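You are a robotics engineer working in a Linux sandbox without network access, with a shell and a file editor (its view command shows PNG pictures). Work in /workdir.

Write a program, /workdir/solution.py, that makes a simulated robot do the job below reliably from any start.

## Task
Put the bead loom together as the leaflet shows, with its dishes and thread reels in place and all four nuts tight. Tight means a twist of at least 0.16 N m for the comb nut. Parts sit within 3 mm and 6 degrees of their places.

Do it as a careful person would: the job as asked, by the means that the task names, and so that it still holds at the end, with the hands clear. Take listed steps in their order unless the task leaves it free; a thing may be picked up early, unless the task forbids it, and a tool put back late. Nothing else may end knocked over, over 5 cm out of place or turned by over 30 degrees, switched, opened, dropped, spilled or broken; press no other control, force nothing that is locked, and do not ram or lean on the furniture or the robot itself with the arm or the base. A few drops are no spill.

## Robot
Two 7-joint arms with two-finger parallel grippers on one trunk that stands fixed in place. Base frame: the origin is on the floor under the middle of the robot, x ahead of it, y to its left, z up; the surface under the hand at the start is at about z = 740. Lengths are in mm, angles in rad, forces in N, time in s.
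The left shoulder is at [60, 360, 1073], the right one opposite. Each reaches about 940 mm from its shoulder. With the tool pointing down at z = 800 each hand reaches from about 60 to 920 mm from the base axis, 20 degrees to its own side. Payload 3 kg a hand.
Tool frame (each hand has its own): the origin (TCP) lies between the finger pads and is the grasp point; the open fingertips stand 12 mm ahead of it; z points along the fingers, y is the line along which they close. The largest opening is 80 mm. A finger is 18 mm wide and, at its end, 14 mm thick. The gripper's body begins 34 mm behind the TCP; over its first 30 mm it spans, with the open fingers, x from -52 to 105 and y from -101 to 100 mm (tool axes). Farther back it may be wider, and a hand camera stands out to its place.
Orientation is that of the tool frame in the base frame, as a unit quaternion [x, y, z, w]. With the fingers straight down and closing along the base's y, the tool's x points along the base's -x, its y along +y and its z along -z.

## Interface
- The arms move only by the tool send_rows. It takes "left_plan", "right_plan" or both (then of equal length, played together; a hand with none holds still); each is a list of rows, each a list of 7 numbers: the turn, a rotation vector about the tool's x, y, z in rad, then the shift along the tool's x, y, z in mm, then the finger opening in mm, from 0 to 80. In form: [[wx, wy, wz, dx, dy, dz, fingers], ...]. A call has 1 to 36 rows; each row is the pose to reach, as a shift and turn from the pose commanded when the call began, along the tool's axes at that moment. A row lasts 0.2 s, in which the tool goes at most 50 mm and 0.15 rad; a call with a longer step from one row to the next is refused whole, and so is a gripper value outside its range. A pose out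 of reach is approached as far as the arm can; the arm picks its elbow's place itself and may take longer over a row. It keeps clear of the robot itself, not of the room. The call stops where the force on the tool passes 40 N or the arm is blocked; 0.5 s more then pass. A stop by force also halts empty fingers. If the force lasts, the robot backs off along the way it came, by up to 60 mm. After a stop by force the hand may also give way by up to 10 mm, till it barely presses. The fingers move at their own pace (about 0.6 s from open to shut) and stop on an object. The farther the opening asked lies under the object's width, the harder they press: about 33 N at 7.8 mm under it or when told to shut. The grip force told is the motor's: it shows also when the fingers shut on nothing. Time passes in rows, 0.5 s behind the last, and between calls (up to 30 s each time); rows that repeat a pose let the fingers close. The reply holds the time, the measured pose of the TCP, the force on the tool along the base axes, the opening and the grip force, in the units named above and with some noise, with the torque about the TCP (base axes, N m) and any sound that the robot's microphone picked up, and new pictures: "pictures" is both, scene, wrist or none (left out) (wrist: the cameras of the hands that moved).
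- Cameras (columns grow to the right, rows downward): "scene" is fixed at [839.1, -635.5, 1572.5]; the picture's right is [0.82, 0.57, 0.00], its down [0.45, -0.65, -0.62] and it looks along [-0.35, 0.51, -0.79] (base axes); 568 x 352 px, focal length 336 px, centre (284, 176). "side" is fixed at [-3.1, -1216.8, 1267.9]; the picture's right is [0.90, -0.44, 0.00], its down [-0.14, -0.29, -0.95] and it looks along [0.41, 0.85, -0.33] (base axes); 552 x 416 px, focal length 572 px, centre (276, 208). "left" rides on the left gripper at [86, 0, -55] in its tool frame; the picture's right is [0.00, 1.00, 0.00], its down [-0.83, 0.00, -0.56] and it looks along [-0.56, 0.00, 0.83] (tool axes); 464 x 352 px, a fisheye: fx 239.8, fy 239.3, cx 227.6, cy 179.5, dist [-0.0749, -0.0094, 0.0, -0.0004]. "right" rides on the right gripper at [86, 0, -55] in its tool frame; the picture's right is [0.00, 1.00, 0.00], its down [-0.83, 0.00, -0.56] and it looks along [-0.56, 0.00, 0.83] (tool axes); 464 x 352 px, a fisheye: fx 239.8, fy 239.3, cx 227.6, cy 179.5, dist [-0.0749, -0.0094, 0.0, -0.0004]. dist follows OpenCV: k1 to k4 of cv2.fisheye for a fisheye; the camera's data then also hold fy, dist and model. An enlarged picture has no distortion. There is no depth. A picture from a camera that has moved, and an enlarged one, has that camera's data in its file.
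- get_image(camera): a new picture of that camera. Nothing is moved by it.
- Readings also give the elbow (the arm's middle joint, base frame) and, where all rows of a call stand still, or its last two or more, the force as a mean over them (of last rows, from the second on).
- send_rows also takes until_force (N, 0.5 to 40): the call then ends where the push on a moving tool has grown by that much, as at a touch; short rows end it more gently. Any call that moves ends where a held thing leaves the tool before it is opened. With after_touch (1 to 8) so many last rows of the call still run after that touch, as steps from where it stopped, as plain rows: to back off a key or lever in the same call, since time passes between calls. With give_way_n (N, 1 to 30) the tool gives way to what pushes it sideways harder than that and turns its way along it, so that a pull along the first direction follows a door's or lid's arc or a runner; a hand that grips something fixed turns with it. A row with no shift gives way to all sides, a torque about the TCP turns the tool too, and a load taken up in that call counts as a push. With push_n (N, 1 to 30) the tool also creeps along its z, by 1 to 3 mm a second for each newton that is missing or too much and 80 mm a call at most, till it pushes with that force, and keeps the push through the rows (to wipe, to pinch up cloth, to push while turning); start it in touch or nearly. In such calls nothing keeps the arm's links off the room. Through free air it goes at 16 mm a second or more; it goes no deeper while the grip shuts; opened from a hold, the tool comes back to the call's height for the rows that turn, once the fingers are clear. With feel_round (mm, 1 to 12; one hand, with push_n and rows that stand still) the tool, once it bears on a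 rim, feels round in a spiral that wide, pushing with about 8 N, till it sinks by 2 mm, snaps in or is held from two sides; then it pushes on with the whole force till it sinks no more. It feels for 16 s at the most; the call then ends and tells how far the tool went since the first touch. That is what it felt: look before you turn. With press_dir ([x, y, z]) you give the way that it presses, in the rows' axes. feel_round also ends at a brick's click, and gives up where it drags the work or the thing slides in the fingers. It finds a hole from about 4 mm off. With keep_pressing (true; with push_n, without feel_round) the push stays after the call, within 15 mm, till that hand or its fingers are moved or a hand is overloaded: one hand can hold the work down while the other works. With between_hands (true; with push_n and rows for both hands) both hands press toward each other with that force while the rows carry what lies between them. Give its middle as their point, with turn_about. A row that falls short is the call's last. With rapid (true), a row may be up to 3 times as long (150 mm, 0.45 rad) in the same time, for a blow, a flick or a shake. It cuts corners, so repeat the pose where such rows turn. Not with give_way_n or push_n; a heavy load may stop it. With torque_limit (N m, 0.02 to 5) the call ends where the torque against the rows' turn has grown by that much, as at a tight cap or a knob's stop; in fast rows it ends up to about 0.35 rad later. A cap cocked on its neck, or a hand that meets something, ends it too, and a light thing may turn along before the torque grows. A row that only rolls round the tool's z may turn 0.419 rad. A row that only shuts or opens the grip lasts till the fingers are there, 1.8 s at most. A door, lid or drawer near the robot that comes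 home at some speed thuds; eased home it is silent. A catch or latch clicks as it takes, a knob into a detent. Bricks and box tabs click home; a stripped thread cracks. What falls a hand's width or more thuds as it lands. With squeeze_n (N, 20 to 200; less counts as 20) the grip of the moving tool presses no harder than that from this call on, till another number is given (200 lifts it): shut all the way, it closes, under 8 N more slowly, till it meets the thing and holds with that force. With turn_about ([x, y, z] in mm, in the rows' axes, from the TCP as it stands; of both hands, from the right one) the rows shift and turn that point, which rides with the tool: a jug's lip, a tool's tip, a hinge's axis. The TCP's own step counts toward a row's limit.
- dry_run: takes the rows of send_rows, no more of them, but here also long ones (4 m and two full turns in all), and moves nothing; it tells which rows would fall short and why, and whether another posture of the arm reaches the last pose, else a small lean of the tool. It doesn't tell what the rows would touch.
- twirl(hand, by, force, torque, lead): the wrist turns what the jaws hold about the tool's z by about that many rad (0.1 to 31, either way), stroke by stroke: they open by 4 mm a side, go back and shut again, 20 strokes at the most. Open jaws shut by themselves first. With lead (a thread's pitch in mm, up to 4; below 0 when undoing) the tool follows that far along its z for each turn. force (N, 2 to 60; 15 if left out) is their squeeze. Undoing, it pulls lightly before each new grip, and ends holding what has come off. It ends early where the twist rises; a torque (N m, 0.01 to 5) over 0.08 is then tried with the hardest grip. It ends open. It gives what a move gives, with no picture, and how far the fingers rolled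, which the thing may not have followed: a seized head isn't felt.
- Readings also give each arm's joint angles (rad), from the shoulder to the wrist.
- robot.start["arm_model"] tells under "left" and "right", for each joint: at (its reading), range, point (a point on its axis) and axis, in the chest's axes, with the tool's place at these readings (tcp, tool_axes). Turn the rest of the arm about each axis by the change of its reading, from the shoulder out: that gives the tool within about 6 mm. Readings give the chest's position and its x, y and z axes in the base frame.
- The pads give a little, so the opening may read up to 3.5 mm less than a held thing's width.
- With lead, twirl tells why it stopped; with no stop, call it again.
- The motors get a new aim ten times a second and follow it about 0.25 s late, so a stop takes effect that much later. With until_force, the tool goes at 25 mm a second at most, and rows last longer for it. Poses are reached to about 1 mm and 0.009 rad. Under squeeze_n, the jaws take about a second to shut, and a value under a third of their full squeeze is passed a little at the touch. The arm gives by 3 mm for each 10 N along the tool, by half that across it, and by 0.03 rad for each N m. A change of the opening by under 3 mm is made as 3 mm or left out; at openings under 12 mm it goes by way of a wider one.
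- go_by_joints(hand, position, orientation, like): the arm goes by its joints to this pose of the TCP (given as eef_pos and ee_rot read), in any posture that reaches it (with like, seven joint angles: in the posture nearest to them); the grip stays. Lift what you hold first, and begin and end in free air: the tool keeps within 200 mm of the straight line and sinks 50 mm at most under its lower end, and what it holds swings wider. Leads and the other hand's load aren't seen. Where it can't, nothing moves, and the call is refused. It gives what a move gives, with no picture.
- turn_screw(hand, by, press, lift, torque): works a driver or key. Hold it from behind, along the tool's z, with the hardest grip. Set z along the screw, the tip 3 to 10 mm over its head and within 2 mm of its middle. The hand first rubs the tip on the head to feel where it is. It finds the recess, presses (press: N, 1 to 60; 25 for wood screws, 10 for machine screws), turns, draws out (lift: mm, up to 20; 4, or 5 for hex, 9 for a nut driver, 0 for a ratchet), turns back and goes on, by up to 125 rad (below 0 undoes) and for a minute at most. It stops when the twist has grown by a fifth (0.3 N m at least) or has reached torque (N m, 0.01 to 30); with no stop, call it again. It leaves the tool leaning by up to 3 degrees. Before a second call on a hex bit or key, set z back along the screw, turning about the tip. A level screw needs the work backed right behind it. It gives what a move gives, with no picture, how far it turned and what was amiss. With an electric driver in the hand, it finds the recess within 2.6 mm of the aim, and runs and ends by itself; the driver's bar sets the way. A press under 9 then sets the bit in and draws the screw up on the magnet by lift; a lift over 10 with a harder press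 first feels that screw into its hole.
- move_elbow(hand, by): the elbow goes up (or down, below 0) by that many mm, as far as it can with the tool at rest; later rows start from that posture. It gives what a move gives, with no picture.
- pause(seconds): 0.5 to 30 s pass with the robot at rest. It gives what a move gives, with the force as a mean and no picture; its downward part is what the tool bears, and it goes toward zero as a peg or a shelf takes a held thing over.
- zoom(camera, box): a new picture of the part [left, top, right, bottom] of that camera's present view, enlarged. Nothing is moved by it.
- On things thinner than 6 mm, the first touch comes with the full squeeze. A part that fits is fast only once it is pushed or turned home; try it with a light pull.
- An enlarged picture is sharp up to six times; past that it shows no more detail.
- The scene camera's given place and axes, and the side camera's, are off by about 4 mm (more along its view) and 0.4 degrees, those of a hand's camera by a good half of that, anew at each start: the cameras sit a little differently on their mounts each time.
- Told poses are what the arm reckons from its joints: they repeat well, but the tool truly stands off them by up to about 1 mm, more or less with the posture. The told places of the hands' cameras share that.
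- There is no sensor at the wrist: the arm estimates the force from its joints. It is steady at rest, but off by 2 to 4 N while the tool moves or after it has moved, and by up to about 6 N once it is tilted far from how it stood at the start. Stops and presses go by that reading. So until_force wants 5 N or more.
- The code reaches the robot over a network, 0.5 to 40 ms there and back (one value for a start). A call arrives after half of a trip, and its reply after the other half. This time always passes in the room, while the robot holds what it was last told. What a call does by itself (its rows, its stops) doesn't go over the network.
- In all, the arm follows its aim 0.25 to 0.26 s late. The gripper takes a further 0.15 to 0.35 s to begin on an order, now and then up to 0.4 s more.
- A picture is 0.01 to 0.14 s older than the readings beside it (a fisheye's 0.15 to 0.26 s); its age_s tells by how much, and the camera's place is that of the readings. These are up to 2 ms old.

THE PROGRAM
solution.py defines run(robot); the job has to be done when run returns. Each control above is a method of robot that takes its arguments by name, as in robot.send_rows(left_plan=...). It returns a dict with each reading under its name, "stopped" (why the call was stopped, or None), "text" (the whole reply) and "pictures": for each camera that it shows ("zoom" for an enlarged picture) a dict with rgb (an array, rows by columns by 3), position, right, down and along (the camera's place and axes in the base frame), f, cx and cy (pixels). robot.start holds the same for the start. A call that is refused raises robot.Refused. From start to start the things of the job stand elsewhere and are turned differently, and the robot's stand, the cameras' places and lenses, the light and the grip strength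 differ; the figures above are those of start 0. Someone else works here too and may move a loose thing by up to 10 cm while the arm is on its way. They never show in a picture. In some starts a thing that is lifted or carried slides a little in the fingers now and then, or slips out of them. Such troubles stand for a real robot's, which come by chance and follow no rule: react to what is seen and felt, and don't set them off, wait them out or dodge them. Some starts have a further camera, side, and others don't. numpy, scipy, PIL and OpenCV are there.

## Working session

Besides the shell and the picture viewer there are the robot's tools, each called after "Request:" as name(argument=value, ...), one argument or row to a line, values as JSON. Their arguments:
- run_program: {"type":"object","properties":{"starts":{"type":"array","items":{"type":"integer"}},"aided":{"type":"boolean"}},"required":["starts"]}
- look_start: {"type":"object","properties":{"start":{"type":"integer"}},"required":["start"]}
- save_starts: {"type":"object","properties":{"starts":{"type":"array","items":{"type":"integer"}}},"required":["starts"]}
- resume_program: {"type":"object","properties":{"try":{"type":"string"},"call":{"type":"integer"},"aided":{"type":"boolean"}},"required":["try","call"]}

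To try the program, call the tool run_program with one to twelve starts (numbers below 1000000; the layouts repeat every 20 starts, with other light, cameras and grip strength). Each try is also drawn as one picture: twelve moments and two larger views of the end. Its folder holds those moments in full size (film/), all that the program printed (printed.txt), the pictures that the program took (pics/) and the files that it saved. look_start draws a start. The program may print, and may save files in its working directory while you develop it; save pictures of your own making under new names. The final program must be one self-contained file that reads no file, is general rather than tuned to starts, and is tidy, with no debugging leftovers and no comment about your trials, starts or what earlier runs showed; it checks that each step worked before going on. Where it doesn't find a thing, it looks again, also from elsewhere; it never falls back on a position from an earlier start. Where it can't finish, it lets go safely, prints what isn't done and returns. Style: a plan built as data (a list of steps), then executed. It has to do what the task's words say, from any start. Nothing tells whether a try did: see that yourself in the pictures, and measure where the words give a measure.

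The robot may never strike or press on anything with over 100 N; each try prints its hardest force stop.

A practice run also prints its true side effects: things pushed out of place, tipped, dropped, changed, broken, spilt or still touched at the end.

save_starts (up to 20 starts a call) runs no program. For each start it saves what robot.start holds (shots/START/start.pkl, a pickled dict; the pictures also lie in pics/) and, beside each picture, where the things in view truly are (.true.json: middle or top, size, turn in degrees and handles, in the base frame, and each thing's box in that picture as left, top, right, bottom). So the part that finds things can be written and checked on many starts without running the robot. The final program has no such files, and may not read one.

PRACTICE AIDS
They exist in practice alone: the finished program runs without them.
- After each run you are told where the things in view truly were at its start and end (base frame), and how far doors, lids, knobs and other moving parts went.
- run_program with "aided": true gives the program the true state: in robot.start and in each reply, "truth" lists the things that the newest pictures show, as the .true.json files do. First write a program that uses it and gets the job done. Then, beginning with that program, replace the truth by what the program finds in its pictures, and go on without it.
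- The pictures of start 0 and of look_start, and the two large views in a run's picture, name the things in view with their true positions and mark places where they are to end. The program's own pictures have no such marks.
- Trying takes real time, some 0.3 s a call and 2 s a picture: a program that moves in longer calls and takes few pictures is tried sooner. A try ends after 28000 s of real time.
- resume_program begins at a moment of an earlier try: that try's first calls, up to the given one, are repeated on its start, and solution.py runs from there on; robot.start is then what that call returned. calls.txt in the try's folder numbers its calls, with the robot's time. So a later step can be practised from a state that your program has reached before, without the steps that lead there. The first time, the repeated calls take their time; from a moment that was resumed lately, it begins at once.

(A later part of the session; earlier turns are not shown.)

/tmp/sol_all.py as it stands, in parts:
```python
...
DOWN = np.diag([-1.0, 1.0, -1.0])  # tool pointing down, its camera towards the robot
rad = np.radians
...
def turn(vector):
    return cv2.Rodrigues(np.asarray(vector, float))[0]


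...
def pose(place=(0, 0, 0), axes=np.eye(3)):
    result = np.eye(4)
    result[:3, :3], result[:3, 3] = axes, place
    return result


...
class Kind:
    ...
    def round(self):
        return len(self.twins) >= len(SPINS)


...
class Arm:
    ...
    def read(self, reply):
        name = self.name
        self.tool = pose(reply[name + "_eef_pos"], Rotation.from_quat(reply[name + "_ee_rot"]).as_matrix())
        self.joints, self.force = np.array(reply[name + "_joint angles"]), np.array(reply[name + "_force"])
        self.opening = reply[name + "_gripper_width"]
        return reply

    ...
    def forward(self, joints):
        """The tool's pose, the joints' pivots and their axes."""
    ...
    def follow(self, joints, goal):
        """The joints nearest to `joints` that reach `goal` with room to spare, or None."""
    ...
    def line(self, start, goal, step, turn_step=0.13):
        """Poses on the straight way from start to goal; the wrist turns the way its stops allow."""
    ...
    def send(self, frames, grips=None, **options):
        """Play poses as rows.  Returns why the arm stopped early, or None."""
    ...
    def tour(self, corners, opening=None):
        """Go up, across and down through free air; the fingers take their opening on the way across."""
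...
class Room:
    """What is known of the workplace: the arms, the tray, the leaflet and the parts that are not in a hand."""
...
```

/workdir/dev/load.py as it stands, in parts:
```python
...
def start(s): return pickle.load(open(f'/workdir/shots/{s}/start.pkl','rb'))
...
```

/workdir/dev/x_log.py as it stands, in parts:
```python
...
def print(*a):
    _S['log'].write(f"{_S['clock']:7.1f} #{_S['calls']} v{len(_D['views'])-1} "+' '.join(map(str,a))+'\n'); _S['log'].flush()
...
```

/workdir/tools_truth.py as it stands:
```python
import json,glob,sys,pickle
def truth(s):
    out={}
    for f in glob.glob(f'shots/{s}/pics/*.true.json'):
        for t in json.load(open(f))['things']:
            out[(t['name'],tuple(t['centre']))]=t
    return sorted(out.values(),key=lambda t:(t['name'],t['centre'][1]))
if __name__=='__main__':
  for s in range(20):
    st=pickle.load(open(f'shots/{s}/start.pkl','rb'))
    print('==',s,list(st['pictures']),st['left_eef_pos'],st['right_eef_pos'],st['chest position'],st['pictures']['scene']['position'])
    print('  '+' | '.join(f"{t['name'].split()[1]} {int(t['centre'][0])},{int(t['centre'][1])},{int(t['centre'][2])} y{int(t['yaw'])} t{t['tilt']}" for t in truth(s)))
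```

```bash
cd /workdir; ls runs/ runs/012_start0; grep -v -e "leant" -e "hardest" runs/012_start0/log.txt | sed -n '/near left cheek/,$p' | cut -c1-190 | grep -v "changed by as much" | head -120
```

```text
runs/:
002_start0
003_start0
004_start0
005_start0
006_start0
007_start0
008_start4
009_start4
010_start0
010_start1
010_start10
010_start11
010_start12
010_start13
010_start15
010_start17
010_start3
010_start4
010_start6
010_start8
011_start10
011_start17
012_start0
012_start2

runs/012_start0:
calls.txt
film
film.png
log.txt
out.pkl
pics
printed.txt
solution.py
  445.8 #326 v65 == near left cheek real 479 cpu 70
  445.8 #326 v65   take loom cheek left cost 0.70 lean 15 yaw -90 [630.61 251.36 771.93]
  448.3 #328 v65 near left cheek: the left arm did not get where it should: stopped in row 5 (left hand): the arm was blocked; the commanded pose is now the measured one
  448.3 #328 v65   take loom cheek left cost 0.70 lean 15 yaw -90 [630.61 251.36 771.93]
  450.5 #330 v65 near left cheek: the left arm did not get where it should: stopped in row 3 (left hand): the arm was blocked; the commanded pose is now the measured one
  450.5 #330 v65   take loom cheek left cost 0.70 lean 15 yaw -90 [630.61 251.36 771.93]
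  452.4 #332 v65 near left cheek: the left arm did not get where it should: stopped in row 2 (left hand): the arm was blocked; the commanded pose is now the measured one
  452.4 #332 v65   take loom cheek left cost 0.70 lean 15 yaw -90 [630.61 251.36 771.93]
  454.3 #334 v65 near left cheek: the left arm did not get where it should: stopped in row 2 (left hand): the arm was blocked; the commanded pose is now the measured one
  454.3 #334 v65   take loom cheek left cost 0.70 lean 15 yaw -90 [630.61 251.36 771.93]
  456.9 #336 v65 near left cheek: the left arm did not get where it should: stopped in row 2 (left hand): the arm was blocked; the commanded pose is now the measured one
  456.9 #336 v65   take loom cheek left cost 0.70 lean 15 yaw -90 [630.61 251.36 771.93]
  462.8 #344 v67   refit [-0.56 -0.48 -0.23] [ 0.   -0.01  0.11] 0.84 0.81 TRUE-err [ 0.04  0.37 -0.3 ] tilt 0
  472.6 #352 v67   held 12.0 [-3.55  0.   61.44]
  476.0 #356 v68   inhand [-0.11 -0.01  0.08] [-0.01 -0.01  0.04] kept 0.85/4.7 slid 0.81/4.3 [-0.89  0.02  1.67] [-0.07  0.48  0.08] TRUE-err [ 0.36  0.78 -0.12] tilt 0
  477.3 #358 v69   tray [ 0.22 -0.52  0.07] [ 0.01 -0.    0.03] z 740.0 share 0.86
  482.5 #360 v69   slide True [ 0.34 -0.34 -0.81] F [2.5 0.5 1.6] calls 2
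  486.8 #364 v70   confirm [ 0.06  0.23 -0.89] [ 0.58 -0.04 -0.07] 0.84 TRUE-err [0.55 0.44 0.01] tilt 0
  486.8 #364 v70 == far right cheek real 530 cpu 77
  486.8 #364 v70   take loom cheek right cost 0.26 lean 0 yaw 90 [ 630.22 -279.13  772.  ]
  499.7 #373 v72   refit [-0.72 -1.22 -1.12] [ 0.01 -0.01 -0.27] 0.82 0.85 TRUE-err [-0.52 -0.85 -1.13] tilt 0
  509.2 #381 v72   held 12.0 [10.93 -0.   60.01]
  513.0 #385 v73   inhand [-0.19 -0.02 -0.05] [ 0.02 -0.02  0.02] kept 0.83/5.0 slid 0.82/4.8 [-3.04 -0.03  0.93] [ 0.02 -1.84  0.04] TRUE-err [-0.7  -0.85 -1.19] tilt 0
  514.2 #387 v74   tray [-0.77 -1.23 -0.27] [ 0.01 -0.   -0.  ] z 739.7 share 0.88
  523.0 #393 v74   slide True [ 0.05 -0.12 -0.7 ] F [1.5 0.4 2.9] calls 6
  526.6 #397 v75   confirm [-0.3   0.06 -1.04] [0.14 0.16 0.04] 0.85 TRUE-err [-0.46 -0.87 -0.27] tilt 0
  526.6 #397 v75 == near right cheek real 573 cpu 78
  526.6 #397 v75   take loom cheek right cost 0.48 lean 0 yaw 90 [ 629.36 -380.36  771.7 ]
  533.6 #405 v77   refit [ 0.13  0.32 -0.87] [ 0.01  0.02 -0.17] 0.85 0.84 TRUE-err [-0.52 -0.54 -1.18] tilt 0
  543.4 #413 v77   held 12.0 [11.05 -0.   59.89]
  546.8 #417 v78   inhand [-0.14  0.03 -0.09] [0.   0.03 0.02] kept 0.81/4.6 slid 0.72/3.7 [-3.77  0.02  2.41] [ 0.08 -1.46  0.1 ] TRUE-err [-0.41 -0.16 -1.6 ] tilt 0
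  548.0 #419 v79   tray [ 0.46 -0.35  0.29] [-0.01  0.    0.01] z 740.0 share 0.88
  554.1 #422 v79   slide True [-0.05  0.65 -1.21] F [ 0.8 -1.2  8.1] calls 3
  558.2 #426 v80   confirm [-0.14  0.71 -1.5 ] [0.01 0.14 0.05] 0.85 TRUE-err [ 0.   -1.13  0.02] tilt 0
  558.2 #426 v80 == left roller real 611 cpu 79
  558.2 #426 v80   take warp roller right cost 1.49 lean 7 yaw 180 [475.34 189.44 772.02]
  566.1 #434 v82   refit [-0.16 -0.05 -1.35] [-0.    0.    0.11] 0.75 0.77 TRUE-err [ 0.18 -0.61 -1.32] tilt 90
  575.8 #442 v82   held 22.8 [-0.09  0.    2.84]
  579.8 #446 v83   inhand [ 0.13  0.04 -0.2 ] [-0.01 -0.23  0.09] kept 0.72/3.2 slid 0.62/2.3 [-3.49 -0.07  1.02] [-0.04 -0.52  0.28] TRUE-err [-0.02 -0.73 -1.31] tilt 90
  581.1 #448 v84   tray [-0.26  0.4  -1.33] [-0.05  0.05  0.13] z 738.8 share 0.81
  589.9 #454 v84   slide True [-0.19 -0.07  0.2 ] F [ 0.2  0.5 -0.4] calls 6
  593.7 #458 v85   confirm [-0.54  0.29 -0.07] [-0.01  0.06 -0.29] 0.85 TRUE-err [ 0.98 -1.26 -1.31] tilt 90
  593.7 #458 v85 == right roller real 649 cpu 80
  593.7 #458 v85   take warp roller right cost 1.33 lean 0 yaw 0 [ 475.47 -320.46  771.15]
  603.8 #466 v87   refit [-0.18  0.24 -0.61] [-0.    0.   -0.02] 0.67 0.74 TRUE-err [ 0.29 -0.22 -1.46] tilt 90
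  613.5 #474 v87   held 22.8 [-0.19 -0.    2.96]
  617.6 #478 v88   inhand [ 0.11  0.02 -0.47] [-0.   -0.14 -0.06] kept 0.77/3.6 slid 0.64/2.5 [-3.73  0.11 -0.31] [-0.    0.82 -0.2 ] TRUE-err [ 0.28 -0.37 -1.19] tilt 90
  618.8 #480 v89   tray [ 0.02 -0.52 -0.57] [ 0.07 -0.02 -0.28] z 738.4 share 0.85
  624.8 #483 v89   slide True [ 0.9  -0.1   0.43] F [1.2 0.6 1.1] calls 3
  628.5 #487 v90   confirm [ 0.07 -0.11  0.44] [-0.   -0.25  0.01] 0.85 TRUE-err [-0.63 -0.78 -1.62] tilt 90
  628.5 #487 v90 == left comb real 680 cpu 81
  628.5 #487 v90   take warp comb left cost 0.67 lean 7 yaw -0 [476.54 129.65 763.52]
  638.6 #496 v92   refit [-0.89  0.67  0.04] [-0.   -0.    0.06] 0.80 0.75 TRUE-err [ 0.65  0.32 -1.68] tilt 0
  645.4 #501 v92   held 15.2 [-0.11  0.    7.21]
  649.0 #505 v93   inhand [ 0.01 -0.03  0.04] [-0.    0.1  -0.03] kept 0.80/4.1 slid 0.80/4.1 [-2.31 -0.04  0.19] [ 0.01 -0.87 -0.06] TRUE-err [ 0.86  0.17 -1.62] tilt 0
  650.3 #507 v94   tray [-0.46  1.69  1.29] [-0.07 -0.04  0.33] z 739.9 share 0.70
  659.9 #513 v94   slide True [ 0.14  0.27 -1.01] F [-0.6  2.6  5.1] calls 6
  664.2 #517 v95   confirm [ 0.73  0.11 -1.36] [ 0.14 -1.4   0.01] 0.89 TRUE-err [ 0.82 -0.1  -0.51] tilt 0
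  664.2 #517 v95 == right comb real 725 cpu 82
  664.2 #517 v95   take warp comb right cost 0.87 lean 7 yaw 0 [ 476.54 -259.46  765.01]
  674.0 #526 v97   refit [-1.25 -0.85 -1.45] [ 0.   -0.01 -0.13] 0.84 0.84 TRUE-err [ 0.28 -0.3  -1.69] tilt 0
  680.1 #530 v97   held 15.2 [-3.84  0.    7.  ]
  683.8 #534 v98   inhand [ 0.06  0.   -0.1 ] [-0.01 -0.17  0.04] kept 0.86/4.6 slid 0.86/4.7 [-0.18 -0.01  0.36] [-0.02 -0.67  0.05] TRUE-err [ 0.34 -0.69 -1.18] tilt 0
  685.0 #536 v99   tray [-0.83 -1.4  -0.95] [ 0.06  0.04 -0.07] z 739.0 share 0.66
  692.9 #540 v99   slide True [ 0.51 -0.29 -0.66] F [2.1 1.7 2.1] calls 4
  696.7 #544 v100   confirm [ 0.83 -0.17 -1.32] [ 0.03 -0.57  0.1 ] 0.85 TRUE-err [-0.5  -0.5  -1.24] tilt 0
  696.7 #544 v100 == far left nut on its stud real 761 cpu 84
  696.7 #544 v100   take comb nut left cost 0.53 lean 0 yaw -60 [533.82 244.42 758.49]
  709.0 #553 v102   refit [0.68 1.59 0.9 ] [ 0.01  0.   -0.01] 0.78 0.77 TRUE-err [-0.5   1.01  0.39] tilt 0
  718.8 #561 v102   held 23.2 [-0.07  0.    8.61]
  722.1 #565 v103   inhand [ 0.06 -0.04  0.16] [ 0.    0.06 -0.  ] kept 0.78/3.5 slid 0.79/3.6 [ 0.35 -0.04  0.01] [0.   0.94 0.  ] TRUE-err [0.26 1.49 0.13] tilt 0
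  723.4 #567 v104   tray [ 0.43  1.57 -0.12] [-0.08 -0.07  0.05] z 739.0 share 0.77
  730.5 #573 v104   slide True [ 0.25 -0.68  1.15] F [-0.3  2.2  1.2] calls 6
  734.4 #577 v105   confirm [ 0.21 -0.34  0.76] [ 0.09 -0.16  0.01] 0.73 TRUE-err [-0.3   1.11 -1.12] tilt 0
  734.4 #577 v105 == far left nut tight real 808 cpu 87
  736.7 #581 v106   tray [ 0.03 -0.56  0.54] [0.22 0.07 0.02] z 739.2 share 0.73
  943.7 #596 v107   confirm [-0.29  0.78  0.3 ] [ 0.06 -0.18 -0.02] 0.76 TRUE-err [ 0.73 -0.46 -0.58] tilt 0
  943.7 #596 v107 == near left nut on its stud real 1317 cpu 88
  943.7 #596 v107   take comb nut right cost 0.79 lean 0 yaw 105 [397.44 282.58 759.66]
  958.6 #605 v109   refit [-0.5  -0.82  0.08] [-0.01 -0.   -0.01] 0.78 0.76 TRUE-err [ 0.94 -0.24  0.74] tilt 0
  968.3 #613 v109   held 22.4 [-0.62 -0.    7.96]
  972.6 #617 v110   inhand [-0.05 -0.05  0.03] [-0.    0.13  0.  ] kept 0.82/3.6 slid 0.85/3.8 [ 0.56 -0.04 -0.32] [-0.    1.36  0.  ] TRUE-err [ 0.66 -0.89  1.11] tilt 1
  973.9 #619 v111   tray [ 0.23 -0.79  0.44] [-0.02 -0.03  0.21] z 739.7 share 0.76
  979.4 #623 v111   slide True [ 0.21 -0.4   0.81] F [2.3 0.3 1.2] calls 4
  983.2 #627 v112   confirm [ 0.38 -0.03  0.65] [-0.11  0.42 -0.  ] 0.80 TRUE-err [-0.04 -0.46 -0.1 ] tilt 0
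  983.2 #627 v112 == near left nut tight real 1364 cpu 91
  987.1 #631 v113   tray [0.18 0.28 0.01] [-0.1   0.11 -0.21] z 739.8 share 0.80
 1168.1 #641 v114   confirm [-0.75 -0.33  0.89] [-0.36 -0.05 -0.02] 0.71 TRUE-err [ 1.14 -0.17 -0.08] tilt 0
 1168.1 #641 v114 == far right nut on its stud real 1806 cpu 92
 1168.1 #641 v114   take comb nut right cost 0.67 lean 0 yaw 90 [ 648.23 -464.57  746.71]
 1176.2 #649 v116   refit [0.75 0.11 0.65] [-0.    0.   -0.01] 0.77 0.73 TRUE-err [-0.02 -0.45  0.36] tilt 0
 1183.1 #654 v116   held 23.2 [0.08 0.   8.34]
 1187.0 #658 v117   inhand [-0.05 -0.01 -0.03] [0.   0.03 0.  ] kept 0.82/3.9 slid 0.82/3.9 [-0.26 -0.02  0.11] [0.02 0.17 0.  ] TRUE-err [ 0.18 -1.22  0.79] tilt 0
 1188.3 #660 v118   tray [-1.2  -0.45  0.91] [-0.   -0.09 -0.25] z 740.6 share 0.78
 1191.8 #662 v118   slide True [ 0.24  0.42 -0.3 ] F [ 3.1 -0.8  2.7] calls 2
 1195.5 #666 v119   confirm [-0.4   0.21 -0.22] [-0.14  0.21 -0.  ] 0.82 TRUE-err [ 0.46 -0.43  0.59] tilt 0
 1195.5 #666 v119 == far right nut tight real 1840 cpu 94
 1198.6 #670 v120   tray [-0.03  0.16 -0.55] [-0.02 -0.09 -0.08] z 740.0 share 0.74
 1381.4 #686 v121   confirm [0.01 0.05 0.53] [-0.22  0.24 -0.01] 0.78 TRUE-err [ 0.42 -1.27  0.04] tilt 0
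 1381.4 #686 v121 == near right nut on its stud real 2294 cpu 94
 1381.4 #686 v121   take comb nut right cost 2.24 lean 15 yaw 87 [ 425.71 -444.07  750.1 ]
 1387.8 #694 v123   refit [ 0.59 -0.65  1.  ] [-2.08  0.12  0.05] 0.79 0.72 TRUE-err [-0.7  -0.72  0.1 ] tilt 55
 1397.5 #702 v123   held 23.2 [-6.51  0.   10.61]
 1401.5 #706 v124   inhand [-0.21 -0.12 -0.27] [-0.    0.01 -0.  ] kept 0.76/2.9 slid 0.77/2.9 [ 4.81 -0.04 -3.2 ] [-0.01  0.84 -0.01] TRUE-err [0.14 0.07 0.05] tilt 3
 1402.8 #708 v125   tray [0.04 0.03 0.28] [0.05 0.05 0.24] z 740.3 share 0.73
 1409.8 #714 v125   slide True [0.17 0.09 0.11] F [ 3.3 -0.6  2.6] calls 6
 1413.4 #718 v126   confirm [0.36 0.11 0.55] [0.37 0.04 0.01] 0.71 TRUE-err [-0.54  0.06  0.23] tilt 0
 1413.4 #718 v126 == near right nut tight real 2338 cpu 95
 1417.8 #722 v127   tray [ 0.22 -0.15 -0.4 ] [ 0.07 -0.01 -0.13] z 740.1 share 0.73
 1589.5 #735 v128   confirm [-0.56 -0.06  0.71] [ 0.05  0.2  -0.  ] 0.80 TRUE-err [ 0.68 -0.09 -0.18] tilt 0
 1589.5 #735 v128 == hands clear real 2703 cpu 96
 1592.3 #736 v128 The loom is put together.
```

```bash
cd /workdir; head -c 1500 runs/012_start0/calls.txt; echo; grep -n -e "leant" -e "hardest" runs/012_start0/log.txt | cut -c1-330 | awk 'NR<=4 || NR%40==0' | head -14; grep -c -e leant -e hardest runs/012_start2/log.txt; cat runs/012_start0/printed.txt | head -5 | cut -c1-400
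```

```text
1 3.3 s send_rows
2 3.3 s dry_run
3 5.4 s send_rows
4 6.4 s pause
5 6.4 s zoom
6 8.1 s dry_run
7 9.8 s send_rows
8 10.8 s pause
9 10.8 s zoom
10 10.9 s dry_run
11 12.4 s send_rows
12 13.4 s pause
13 13.4 s zoom
14 13.5 s dry_run
15 17.0 s send_rows
16 18.1 s pause
17 18.1 s zoom
18 18.2 s dry_run
19 21.3 s send_rows
20 22.3 s pause
21 22.3 s zoom
22 23.3 s pause
23 23.3 s zoom
24 29.4 s send_rows
25 29.5 s dry_run
26 32.8 s send_rows
27 33.8 s pause
28 33.8 s zoom
29 33.9 s dry_run
30 35.5 s send_rows
31 36.5 s pause
32 36.5 s zoom
33 36.6 s dry_run
34 40.1 s send_rows
35 41.1 s pause
36 41.1 s zoom
37 41.2 s dry_run
38 44.4 s send_rows
39 45.4 s pause
40 45.4 s zoom
41 46.4 s pause
42 46.4 s zoom
43 52.5 s send_rows
44 52.5 s dry_run
45 54.8 s send_rows
46 55.9 s pause
47 55.9 s zoom
48 56.0 s dry_run
49 58.1 s send_rows
50 59.1 s pause
51 59.1 s zoom
52 59.2 s dry_run
53 61.1 s send_rows
54 62.2 s pause
55 62.2 s zoom
56 62.3 s dry_run
57 64.4 s send_rows
58 65.4 s pause
59 65.4 s zoom
60 68.1 s send_rows
61 68.2 s dry_run
62 70.9 s send_rows
63 71.9 s pause
64 71.9 s zoom
65 72.0 s dry_run
66 74.1 s send_rows
67 75.1 s pause
68 75.1 s zoom
69 75.2 s dry_run
70 77.4 s send_rows
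71 78.4 s pause
72 78.4 s zoom
73 78.5 s dry_run
74 80.6 s send_rows
75 81.6 s pause
76 81.6 s zoom
77 89.6 s send_rows
78 89.7 s dry_run
79 93.0 s send_rows
80 94.0 s pause
81 94.0 s zoom
82 94.1 s dry_run
83 95.6 s send_rows
84 96.6 s pause
85 96.7 s zoom
86 106.3 s send_rows
87 106.3 s dry_run
88 
26:  263.4 #184 v41     send_rows {} stopped in row 20 (left hand): the arm was blocked (forearm on something outside); the commanded pose is now the measured one {'the left forearm leant on something, up to 104 N': ''}
29:  266.9 #186 v41     send_rows {}  {'the left forearm leant on something, up to 29 N': ''}
30:  270.1 #190 v42     send_rows {}  {'the left forearm leant on something, up to 13 N': ''}
33:  272.6 #194 v43     send_rows {}  {'the left forearm leant on something, up to 16 N': ''}
83:  358.1 #259 v54     send_rows {'until_force': 6} stopped in row 33 (right hand): the force on the tool changed by as much as was asked; the commanded pose now lies on the row's line, as far along as the tool got {'the left forearm leant on something, up to 21 N': ''}
144:  448.3 #328 v65     send_rows {} stopped in row 5 (left hand): the arm was blocked; the commanded pose is now the measured one {'the left forearm leant on something, up to 83 N': '', 'hardest press of base, trunk or arm so far': '33 N'}
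210:  529.6 #399 v75     send_rows {}  {'hardest press of base, trunk or arm so far': '33 N'}
267:  609.1 #470 v87     send_rows {}  {'hardest press of base, trunk or arm so far': '33 N'}
327:  694.0 #541 v99     send_rows {}  {'hardest press of base, trunk or arm so far': '33 N'}
382:  962.0 #607 v109     send_rows {'until_force': 9}  {'hardest press of base, trunk or arm so far': '33 N'}
440: 1268.2 #675 v120     send_rows {}  {'hardest press of base, trunk or arm so far': '33 N'}
491: 1588.5 #733 v127     send_rows {}  {'hardest press of base, trunk or arm so far': '33 N'}
0
7 setbacks;  1592.3 #736 v128 The loom is put together.
```

```bash
cd /workdir/dev; cat load.py; cat t_plan.py; python - <<'E'
from load import *
s=start(0)
for k in('left',):
    m=s['arm_model'][k]
    for x in m: print(x,np.round(m[x],3).tolist())
E
```

```text
"""exec all src files into a module named sol"""
import glob,types,sys,pickle,os
os.chdir('/workdir'); sys.path.insert(0,'/workdir')
def source(): return '\n'.join(open(f).read() for f in sorted(glob.glob('/workdir/dev/src/*.py')))
sol=types.ModuleType('sol'); sys.modules['sol']=sol
open('/tmp/sol_all.py','w').write(source())
exec(compile(source(),'/tmp/sol_all.py','exec'),sol.__dict__)
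import numpy as np; np.set_printoptions(precision=2,suppress=True,linewidth=170)
from tools_truth import truth
def start(s): return pickle.load(open(f'/workdir/shots/{s}/start.pkl','rb'))
def centre(s):
    return np.mean([t['centre'][:2] for t in truth(s) if 'roller' in t['name']],0)+[120,0]
import cv2
def unpack(d,mount=None):
    cam=d['camera'] if mount is None else d['tool']@mount
    v=sol.View(dict(rgb=cv2.imdecode(d['png'],1),f=d['f'],cx=d['cx'],cy=d['cy']),cam,[(sh,d['tool']@f) for sh,f in [(sol.PALM,np.eye(4))]+[(sol.FINGER,f) for f in sol.finger_frames(d['opening'])]])
    v.tool,v.opening=d['tool'],d['opening']; return v
COL=[0,1,3,4,6,8,10,11,12,13,15,17]
def col(s): return pickle.load(open(f'/workdir/runs/010_start{s}/out.pkl','rb'))
def draw(v,pieces=(),text='',size=None,others=(),colour=(0,255,0)):
    im=np.ascontiguousarray(v.rgb[:,:,::-1]); 
    for shape,frame in pieces:
        p,_=v.outline(shape,frame,others)
        for u in v.project(sol.apply(frame,p)): cv2.circle(im,tuple(int(round(a*8)) for a in u),10,colour,-1,cv2.LINE_AA,3)
    if size: k=size/max(im.shape[:2]); im=cv2.resize(im,None,fx=k,fy=k,interpolation=cv2.INTER_AREA if k<1 else cv2.INTER_CUBIC)
    cv2.putText(im,text,(3,13),0,.42,(0,255,255),1); return im
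def mont(ims,cols,path='/workdir/v/a.png'):
    H=max(i.shape[0] for i in ims); W=max(i.shape[1] for i in ims)
    ims=[np.pad(i,((0,H-i.shape[0]),(0,W-i.shape[1]),(0,0))) for i in ims]
    while len(ims)%cols: ims.append(np.zeros_like(ims[0]))
    cv2.imwrite(path,np.vstack([np.hstack(ims[i:i+cols]) for i in range(0,len(ims),cols)]))
"""offline: plan every layout from truth"""
from load import *; from sol import *
import time
from multiprocessing import Pool
L=pickle.load(open('dev/leaf.pkl','rb'))
class R: pass
def setup(s):
    r=R(); r.start=start(s); room=Room(r); room.table=room.tray=T=pose((*centre(s),740))
    room.leaflet=on_table(L[s]) if s in L else T@pose((125,0,0))
    room.parts=[Part(k,T@p) for k,p in RACKED]; reels=[YELLOW_REEL,GREEN_REEL]
    for t in sorted(truth(s),key=lambda t:-t['centre'][1]):
        n=t['name'].split()[-1]
        if n not in('dish','reel','nut'): continue
        k={'dish':BEAD_DISH,'nut':COMB_NUT}.get(n) or reels.pop(0)
        p=apply(invert(T),t['centre']); tilt=rad(t['tilt'] or 0)
        d=min([(abs(p[0]+200),np.pi),(abs(p[0]-80),0),(abs(p[1]-370),np.pi/2),(abs(p[1]+370),-np.pi/2)])[1]
        room.parts.append(Part(k,squared(k,pose(t['centre'],turn(Z*d)@turn(Y*tilt)))))
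    F=[f for f in pickle.load(open('dev/fits.pkl','rb')) if f[0]==s]
    if F: room.parts=room.parts[:8]+[Part({k.name:k for k in (BEAD_DISH,YELLOW_REEL,GREEN_REEL,COMB_NUT)}[n],f) for _,n,f in F]
    for a in room.arms:
        home=pose((500,380*a.side,1220),DOWN); j=a.joints
        for f in a.line(a.aim,home,50): j=a.follow(j,f) if a.follow(j,f) is not None else j
        a.joints,a.aim=j,home
    return room
def lean(t): return f'{np.degrees(np.arccos(-t[2,2])):.0f}'
def one(s):
    room=setup(s); out=[]; t0=time.time()
    for st in PLAN:
        if st.action is free_nuts:
            def pick_up_(room,parts,seat=None):
                for r in parts[0].kind.rests:
                    g=partial(rest_options,room,parts[0].kind,r); G=choose_grasp(room,parts,g)
                    if G: break
                tool,c=choose_goal(G.arm,room.relief(G.part),g,G.grip,G.width); f=tool@invert(G.grip)
                out.append(f"MOVE{apply(invert(room.tray),G.part.frame[:3,3]).round()}{G.cost:.1f}")
                ax=swing(f[:3,:3]@r,Z)@f[:3,:3]; G.part.frame=squared(st.kind,pose((*f[:2,3],752-(st.kind.shape.corners@ax[2]).min()),ax))
                raise Setback
            sol.pick_up=pick_up_
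            for _ in range(4):
                try: free_nuts(room,st); break
                except Setback: pass
        if st.action is not fit_part: continue
        txt=''
        for att in range(4):
            parts=[p for p in room.parts if p.kind is st.kind and not p.seated]
            goals=[partial(seat_options,room,st.kind,st.seat)]+[partial(rest_options,room,st.kind,r) for r in st.kind.rests]
            for gi,g in enumerate(goals):
                G=choose_grasp(room,parts,g)
                if G: break
            if not G: txt+='FAIL'+str(apply(invert(room.tray),parts[0].frame[:3,3]).round()); G=R(); G.part=parts[0]; break
            tool,c=choose_goal(G.arm,room.relief(G.part),g,G.grip,G.width)
            txt+=f"{G.arm.name[0]}{G.cost:.1f}({lean(G.part.frame@G.twin@G.grip)},{lean(tool)})"
            if gi==0: break
            f=tool@invert(G.grip); r=st.kind.rests[gi-1]; txt+=f'~{gi}[{np.degrees(angle(f[:3,:3]@r,Z)):.0f}]'
            ax=swing(f[:3,:3]@r,Z)@f[:3,:3]
            G.part.frame=squared(st.kind,pose((*f[:2,3],752-(st.kind.shape.corners@ax[2]).min()),ax))
        G.part.frame,G.part.seated=room.tray@st.seat,True
        out.append(st.kind.name.split()[-1][:2]+':'+txt)
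    return f'{s} {time.time()-t0:.0f}s '+' '.join(out)
if __name__=='__main__':
    with Pool(2) as p:
        for r in p.imap(one,[int(a) for a in sys.argv[1:]]): print(r,flush=True)
at [0.262, 0.1, 0.111, 1.943, -0.013, 1.101, 0.379]
range [[-2.862, 2.862], [-1.728, 1.728], [-2.862, 2.862], [0.105, 3.037], [-2.862, 2.862], [-0.576, 3.124], [-3.648, 2.077]]
point [[60.0, 360.0, 0.0], [60.0, 360.0, 0.0], [90.4, 351.9, 314.4], [166.8, 321.9, 306.3], [520.1, 182.8, 205.6], [520.1, 182.8, 205.6], [601.8, 150.4, 98.5]]
axis [[0.0, 0.0, -1.0], [0.259, 0.966, 0.0], [-0.096, 0.026, -0.995], [0.364, 0.932, -0.011], [-0.828, 0.329, 0.454], [0.369, 0.929, 0.0], [0.001, -0.001, 1.0]]Traceback (most recent call last):
  File "<stdin>", line 5, in <module>
    return _wrapfunc(a, 'round', decimals=decimals, out=out)
    return _wrapit(obj, method, *args, **kwds)
    result = getattr(arr, method)(*args, **kwds)
numpy._core._exceptions._UFuncOutputCastingError: Cannot cast ufunc 'multiply' output from dtype('float64') to dtype('bool') with casting rule 'same_kind'
```

```bash
cd /workdir; cat dev/build.py; cat > dev/x_elbow.py <<'E'

import pickle
def run(robot):
    np.set_printoptions(precision=2,suppress=True,linewidth=200)
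    room=Room(robot); L,A=room.arms; out=[]; f=open('log.txt','w')
    L.tour([pose((500,380,1220),DOWN)])
    def go(x,y,z,yaw,lean=(0,0,0)):
        goal=pose((x,y,z),turn(rad(lean))@turn(Z*rad(yaw))@DOWN); fr=A.line(A.aim,goal,45)+[goal]*2
        j0=j=A.joints
        for g in fr:
            n=A.follow(j,g); j=j if n is None else n
        st=A.send(fr); out.append(('go',j0,fr,A.joints))
        print((x,y,z,yaw),st,A.joints,A.forward(A.joints)[1][3].round(),'pred',j,A.forward(j)[1][3].round(),file=f)
    def up(by):
        j0=A.joints; t0=A.tool; c0=robot.pause(seconds=0.5)['clock']; r=A.read(robot.move_elbow(hand='right',by=by)); out.append(('up',j0,by,A.joints))
        print('elbow',by,r['stopped'],r['clock']-c0,A.joints,r['right_elbow'],A.tool[:3,3]-t0[:3,3],r['text'][:160].replace('\n',' | '),file=f)
    for p in [(500,-380,1220,0),(560,-100,1020,0),(560,-100,1020,90),(560,-100,1020,180),(560,-100,1020,0),(560,-100,1020,180),(500,-380,1220,0),(560,-100,1020,180),(500,-380,1220,0)]: go(*p)
    up(100); up(100)
    for p in [(560,-100,1020,180),(450,100,1000,180),(500,-380,1220,0),(600,-350,1000,90),(600,-350,1000,-60),(600,0,1000,-60),(600,0,1000,180)]: go(*p)
    up(200)
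    go(500,-380,1220,0); up(200); up(-30); up(200)
    go(560,-200,1020,90,(30,0,0)); go(560,-200,1020,90,(-30,0,0)); up(200); go(560,-200,1020,0,(0,30,0)); go(560,-200,1020,0,(0,-30,0)); go(500,-380,1220,0)
    pickle.dump(out,open('out.pkl','wb'))
E
python dev/build.py dev/x_elbow.py
```

```text
"""build.py [extra files...]: solution.py = src + extras"""
import glob,sys
src='\n'.join(open(f).read() for f in sorted(glob.glob('/workdir/dev/src/*.py')))
src+=''.join('\n\n'+open(f).read() for f in sys.argv[1:])
compile(src,'solution.py','exec')
open('/workdir/solution.py','w').write(src.rstrip()+'\n')
```

Request:
run_program(
  starts=[0],
)

```text
start 0: the program ran to its end; ended at 114 s after 37 calls; force stops 0; side effects: none; picture: runs/013_start0/film.png
truly, at the start (base frame, mm): loom cheek middle [630.0, 153.0, 808.0], turned -90.0 degrees; loom cheek middle [630.0, 253.0, 808.0], turned -90.0 degrees; loom cheek middle [630.0, -282.0, 808.0], turned 90.0 degrees; loom cheek middle [630.0, -382.0, 808.0], turned 90.0 degrees; warp roller middle [475.0, 190.0, 772.0], turned 90.0 degrees; warp comb middle [475.0, 130.0, 768.0], turned -90.0 degrees; bead dish middle [384.0, -47.0, 759.0], turned -101.0 degrees; thread reel middle [505.0, -364.0, 768.0], turned 125.0 degrees; warp roller middle [475.0, -320.0, 772.0], turned 90.0 degrees; warp comb middle [475.0, -260.0, 768.0], turned -90.0 degrees; bead dish middle [672.0, -337.0, 763.0], turned -93.0 degrees; thread reel middle [591.0, 237.0, 768.0], turned 148.0 degrees; comb nut middle [535.0, 245.0, 759.0], turned -44.0 degrees; comb nut middle [396.0, 282.0, 759.0], turned 30.0 degrees; comb nut middle [427.0, -444.0, 751.0], turned 17.0 degrees; comb nut middle [649.0, -464.0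, 747.0], turned -150.0 degrees
truly, at the end (base frame, mm): loom cheek middle [630.0, 153.0, 808.0], turned -90.0 degrees; loom cheek middle [630.0, 253.0, 808.0], turned -90.0 degrees; loom cheek middle [630.0, -282.0, 808.0], turned 90.0 degrees; loom cheek middle [630.0, -382.0, 808.0], turned 90.0 degrees; warp roller middle [475.0, 190.0, 772.0], turned 90.0 degrees; warp comb middle [475.0, 130.0, 768.0], turned -90.0 degrees; bead dish middle [384.0, -47.0, 759.0], turned -101.0 degrees; thread reel middle [505.0, -364.0, 768.0], turned 125.0 degrees; warp roller middle [475.0, -320.0, 772.0], turned 90.0 degrees; warp comb middle [475.0, -260.0, 768.0], turned -90.0 degrees; bead dish middle [672.0, -337.0, 763.0], turned -93.0 degrees; thread reel middle [591.0, 237.0, 768.0], turned 148.0 degrees; comb nut middle [535.0, 245.0, 759.0], turned -44.0 degrees; comb nut middle [396.0, 282.0, 759.0], turned 30.0 degrees; comb nut middle [427.0, -444.0, 751.0], turned 17.0 degrees; comb nut middle [649.0, -464.0, 747.0], turned -150.0 degrees
```

```bash
cd /workdir; cat runs/013_start0/log.txt | cut -c1-260
```

```text
(500, -380, 1220, 0) None [-0.02 -0.38 -0.02  2.08 -0.01  1.44 -0.04] [  21. -361. 1397.] pred [-0.02 -0.38 -0.02  2.08 -0.01  1.44 -0.04] [  21. -361. 1397.]
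(560, -100, 1020, 0) None [ 0.19  0.1   0.3   2.08 -0.04  0.96  0.51] [ 164. -316. 1379.] pred [ 0.18  0.1   0.3   2.08 -0.04  0.96  0.51] [ 165. -316. 1379.]
(560, -100, 1020, 90) None [ 0.12  0.11  0.37  2.08 -0.04  0.96 -1.06] [ 166. -317. 1379.] pred [ 0.11  0.11  0.37  2.08 -0.05  0.96 -1.06] [ 166. -318. 1379.]
(560, -100, 1020, 180) None [ 0.05  0.11  0.44  2.08 -0.05  0.96 -2.63] [ 167. -320. 1379.] pred [ 0.04  0.11  0.45  2.08 -0.06  0.96 -2.62] [ 167. -320. 1379.]
(560, -100, 1020, 0) None [ 0.2   0.1   0.28  2.08 -0.03  0.96  0.5 ] [ 164. -315. 1379.] pred [ 0.2   0.1   0.29  2.08 -0.04  0.96  0.5 ] [ 165. -315. 1379.]
(560, -100, 1020, 180) None [ 0.07  0.11  0.42  2.08 -0.05  0.96 -2.62] [ 166. -319. 1379.] pred [ 0.05  0.11  0.43  2.08 -0.06  0.96 -2.62] [ 167. -319. 1379.]
(500, -380, 1220, 0) None [-0.41 -0.4   0.29  2.08  0.12  1.44 -0.15] [  24. -318. 1395.] pred [-0.4  -0.4   0.29  2.08  0.11  1.44 -0.15] [  24. -319. 1395.]
(560, -100, 1020, 180) None [ 0.08  0.11  0.4   2.08 -0.05  0.96 -2.63] [ 166. -319. 1379.] pred [ 0.07  0.11  0.41  2.08 -0.05  0.96 -2.62] [ 166. -319. 1379.]
(500, -380, 1220, 0) None [-0.41 -0.4   0.29  2.09  0.12  1.44 -0.15] [  23. -318. 1395.] pred [-0.38 -0.39  0.27  2.08  0.1   1.44 -0.14] [  24. -321. 1395.]
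elbow 100 None 0.7999999999999972 [-0.41 -0.4   0.29  2.09  0.12  1.44 -0.15] [22.9, -318.1, 1395.0] [-0.1  0.1  0.1] clock: 45.9 | left_eef_pos: [500.2, 379.7, 1220.4] | left_ee_rot: [-0.001, 1.0, 0.0, -0.001] | left_force: [2.1, 1.1, 0.3] | left_torque: [-0.
elbow 100 None 0.8000000000000043 [-0.41 -0.4   0.29  2.09  0.12  1.44 -0.15] [22.9, -318.1, 1395.0] [0. 0. 0.] clock: 47.7 | left_eef_pos: [500.2, 379.8, 1220.4] | left_ee_rot: [-0.001, 1.0, 0.0, -0.001] | left_force: [2.1, 1.1, 0.2] | left_torque: [-0.32, 0.
(560, -100, 1020, 180) None [ 0.08  0.11  0.41  2.08 -0.05  0.96 -2.62] [ 167. -318. 1379.] pred [ 0.08  0.11  0.41  2.08 -0.05  0.96 -2.62] [ 166. -319. 1379.]
(450, 100, 1000, 180) None [ 0.35  0.27  0.55  1.95 -0.17  0.97 -2.16] [ 189. -267. 1358.] pred [ 0.35  0.27  0.55  1.95 -0.17  0.96 -2.16] [ 188. -267. 1359.]
(500, -380, 1220, 0) None [-0.32 -0.39  0.22  2.08  0.09  1.44 -0.12] [  23. -329. 1396.] pred [-0.31 -0.39  0.21  2.08  0.08  1.44 -0.12] [  23. -330. 1396.]
(600, -350, 1000, 90) None [-0.14  0.06  0.16  2.19 -0.01  0.89 -1.55] [ 161. -361. 1384.] pred [-0.16  0.06  0.18  2.19 -0.01  0.89 -1.54] [ 161. -361. 1383.]
(600, -350, 1000, -60) None [-0.06  0.06  0.08  2.19 -0.01  0.9   1.07] [ 161. -360. 1383.] pred [-0.07  0.06  0.09  2.19 -0.01  0.89  1.07] [ 161. -360. 1383.]
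(600, 0, 1000, -60) None [ 0.28  0.39  0.34  1.76 -0.15  1.02  1.73] [ 236. -280. 1336.] pred [ 0.32  0.38  0.31  1.75 -0.13  1.03  1.72] [ 234. -277. 1336.]
(600, 0, 1000, 180) None [-0.24  0.59  0.99  1.73 -0.55  1.13 -2.22] [ 284. -344. 1310.] pred [-0.24  0.6   1.    1.73 -0.55  1.12 -2.22] [ 285. -344. 1309.]
elbow 200 None 1.3999999999999915 [ 0.14  0.41  0.51  1.75 -0.23  1.04 -2.41] [246.2, -292.8, 1333.2] [-0.2 -0.1 -0.7] clock: 82.8 | left_eef_pos: [500.3, 379.9, 1220.3] | left_ee_rot: [-0.001, 1.0, 0.0, -0.001] | left_force: [-0.4, 0.5, 1.2] | left_torque: [-
(500, -380, 1220, 0) None [-0.3  -0.39  0.21  2.08  0.08  1.44 -0.12] [  23. -331. 1396.] pred [-0.33 -0.39  0.23  2.08  0.09  1.44 -0.12] [  23. -328. 1396.]
elbow 200 None 0.7999999999999972 [-0.3  -0.39  0.21  2.08  0.08  1.44 -0.12] [23.1, -330.9, 1396.1] [ 0.   0.1 -0.1] clock: 90.5 | left_eef_pos: [500.4, 379.7, 1220.3] | left_ee_rot: [-0.001, 1.0, 0.0, -0.001] | left_force: [0.2, 1.5, -0.3] | left_torque: [-0
elbow -30 None 1.7000000000000028 [-1.05 -0.57  0.76  2.06  0.39  1.52 -0.4 ] [49.0, -226.0, 1371.1] [0.  0.3 0.2] clock: 93.3 | left_eef_pos: [500.5, 380.1, 1220.2] | left_ee_rot: [-0.001, 1.0, 0.0, 0.0] | left_force: [0.5, 1.5, 1.1] | left_torque: [-0.41, 0.
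elbow 200 None 1.5 [-0.44 -0.4   0.32  2.08  0.13  1.44 -0.16] [24.9, -315.1, 1395.0] [ 0.1 -0.5 -0.4] clock: 95.8 | left_eef_pos: [500.4, 379.6, 1220.3] | left_ee_rot: [-0.001, 1.0, 0.0, -0.001] | left_force: [1.2, 1.2, 0.9] | left_torque: [-0.35, 0.19, -0.17
(560, -200, 1020, 90) None [-0.07 -0.03  0.25  2.29  0.69  0.91 -1.84] [ 131. -345. 1391.] pred [-0.09 -0.03  0.27  2.29  0.69  0.9  -1.83] [ 131. -344. 1391.]
(560, -200, 1020, 90) None [ 0.09  0.13  0.39  2.05 -0.53  1.28 -0.85] [ 174. -319. 1376.] pred [ 0.07  0.13  0.4   2.05 -0.54  1.28 -0.85] [ 174. -319. 1376.]
elbow 200 None 0.7999999999999972 [ 0.09  0.13  0.39  2.05 -0.53  1.28 -0.85] [174.2, -319.0, 1376.1] [-0.1 -0.1  0. ] clock: 104.7 | left_eef_pos: [500.4, 379.7, 1220.3] | left_ee_rot: [-0.001, 1.0, 0.0, -0.001] | left_force: [1.1, 1.3, -0.2] | left_torque: [
(560, -200, 1020, 0) None [0.03 0.3  0.25 1.77 0.07 1.58 0.27] [ 229. -334. 1351.] pred [0.03 0.3  0.26 1.77 0.07 1.58 0.28] [ 230. -334. 1351.]
(560, -200, 1020, 0) None [-0.04 -0.15  0.33  2.56 -0.43  0.24  0.69] [  90. -334. 1397.] pred [-0.05 -0.15  0.34  2.56 -0.42  0.24  0.68] [  90. -334. 1397.]
(500, -380, 1220, 0) None [ 0.04 -0.38 -0.07  2.08 -0.02  1.44 -0.03] [  20. -367. 1397.] pred [ 0.02 -0.38 -0.05  2.08 -0.02  1.44 -0.03] [  21. -365. 1397.]
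```

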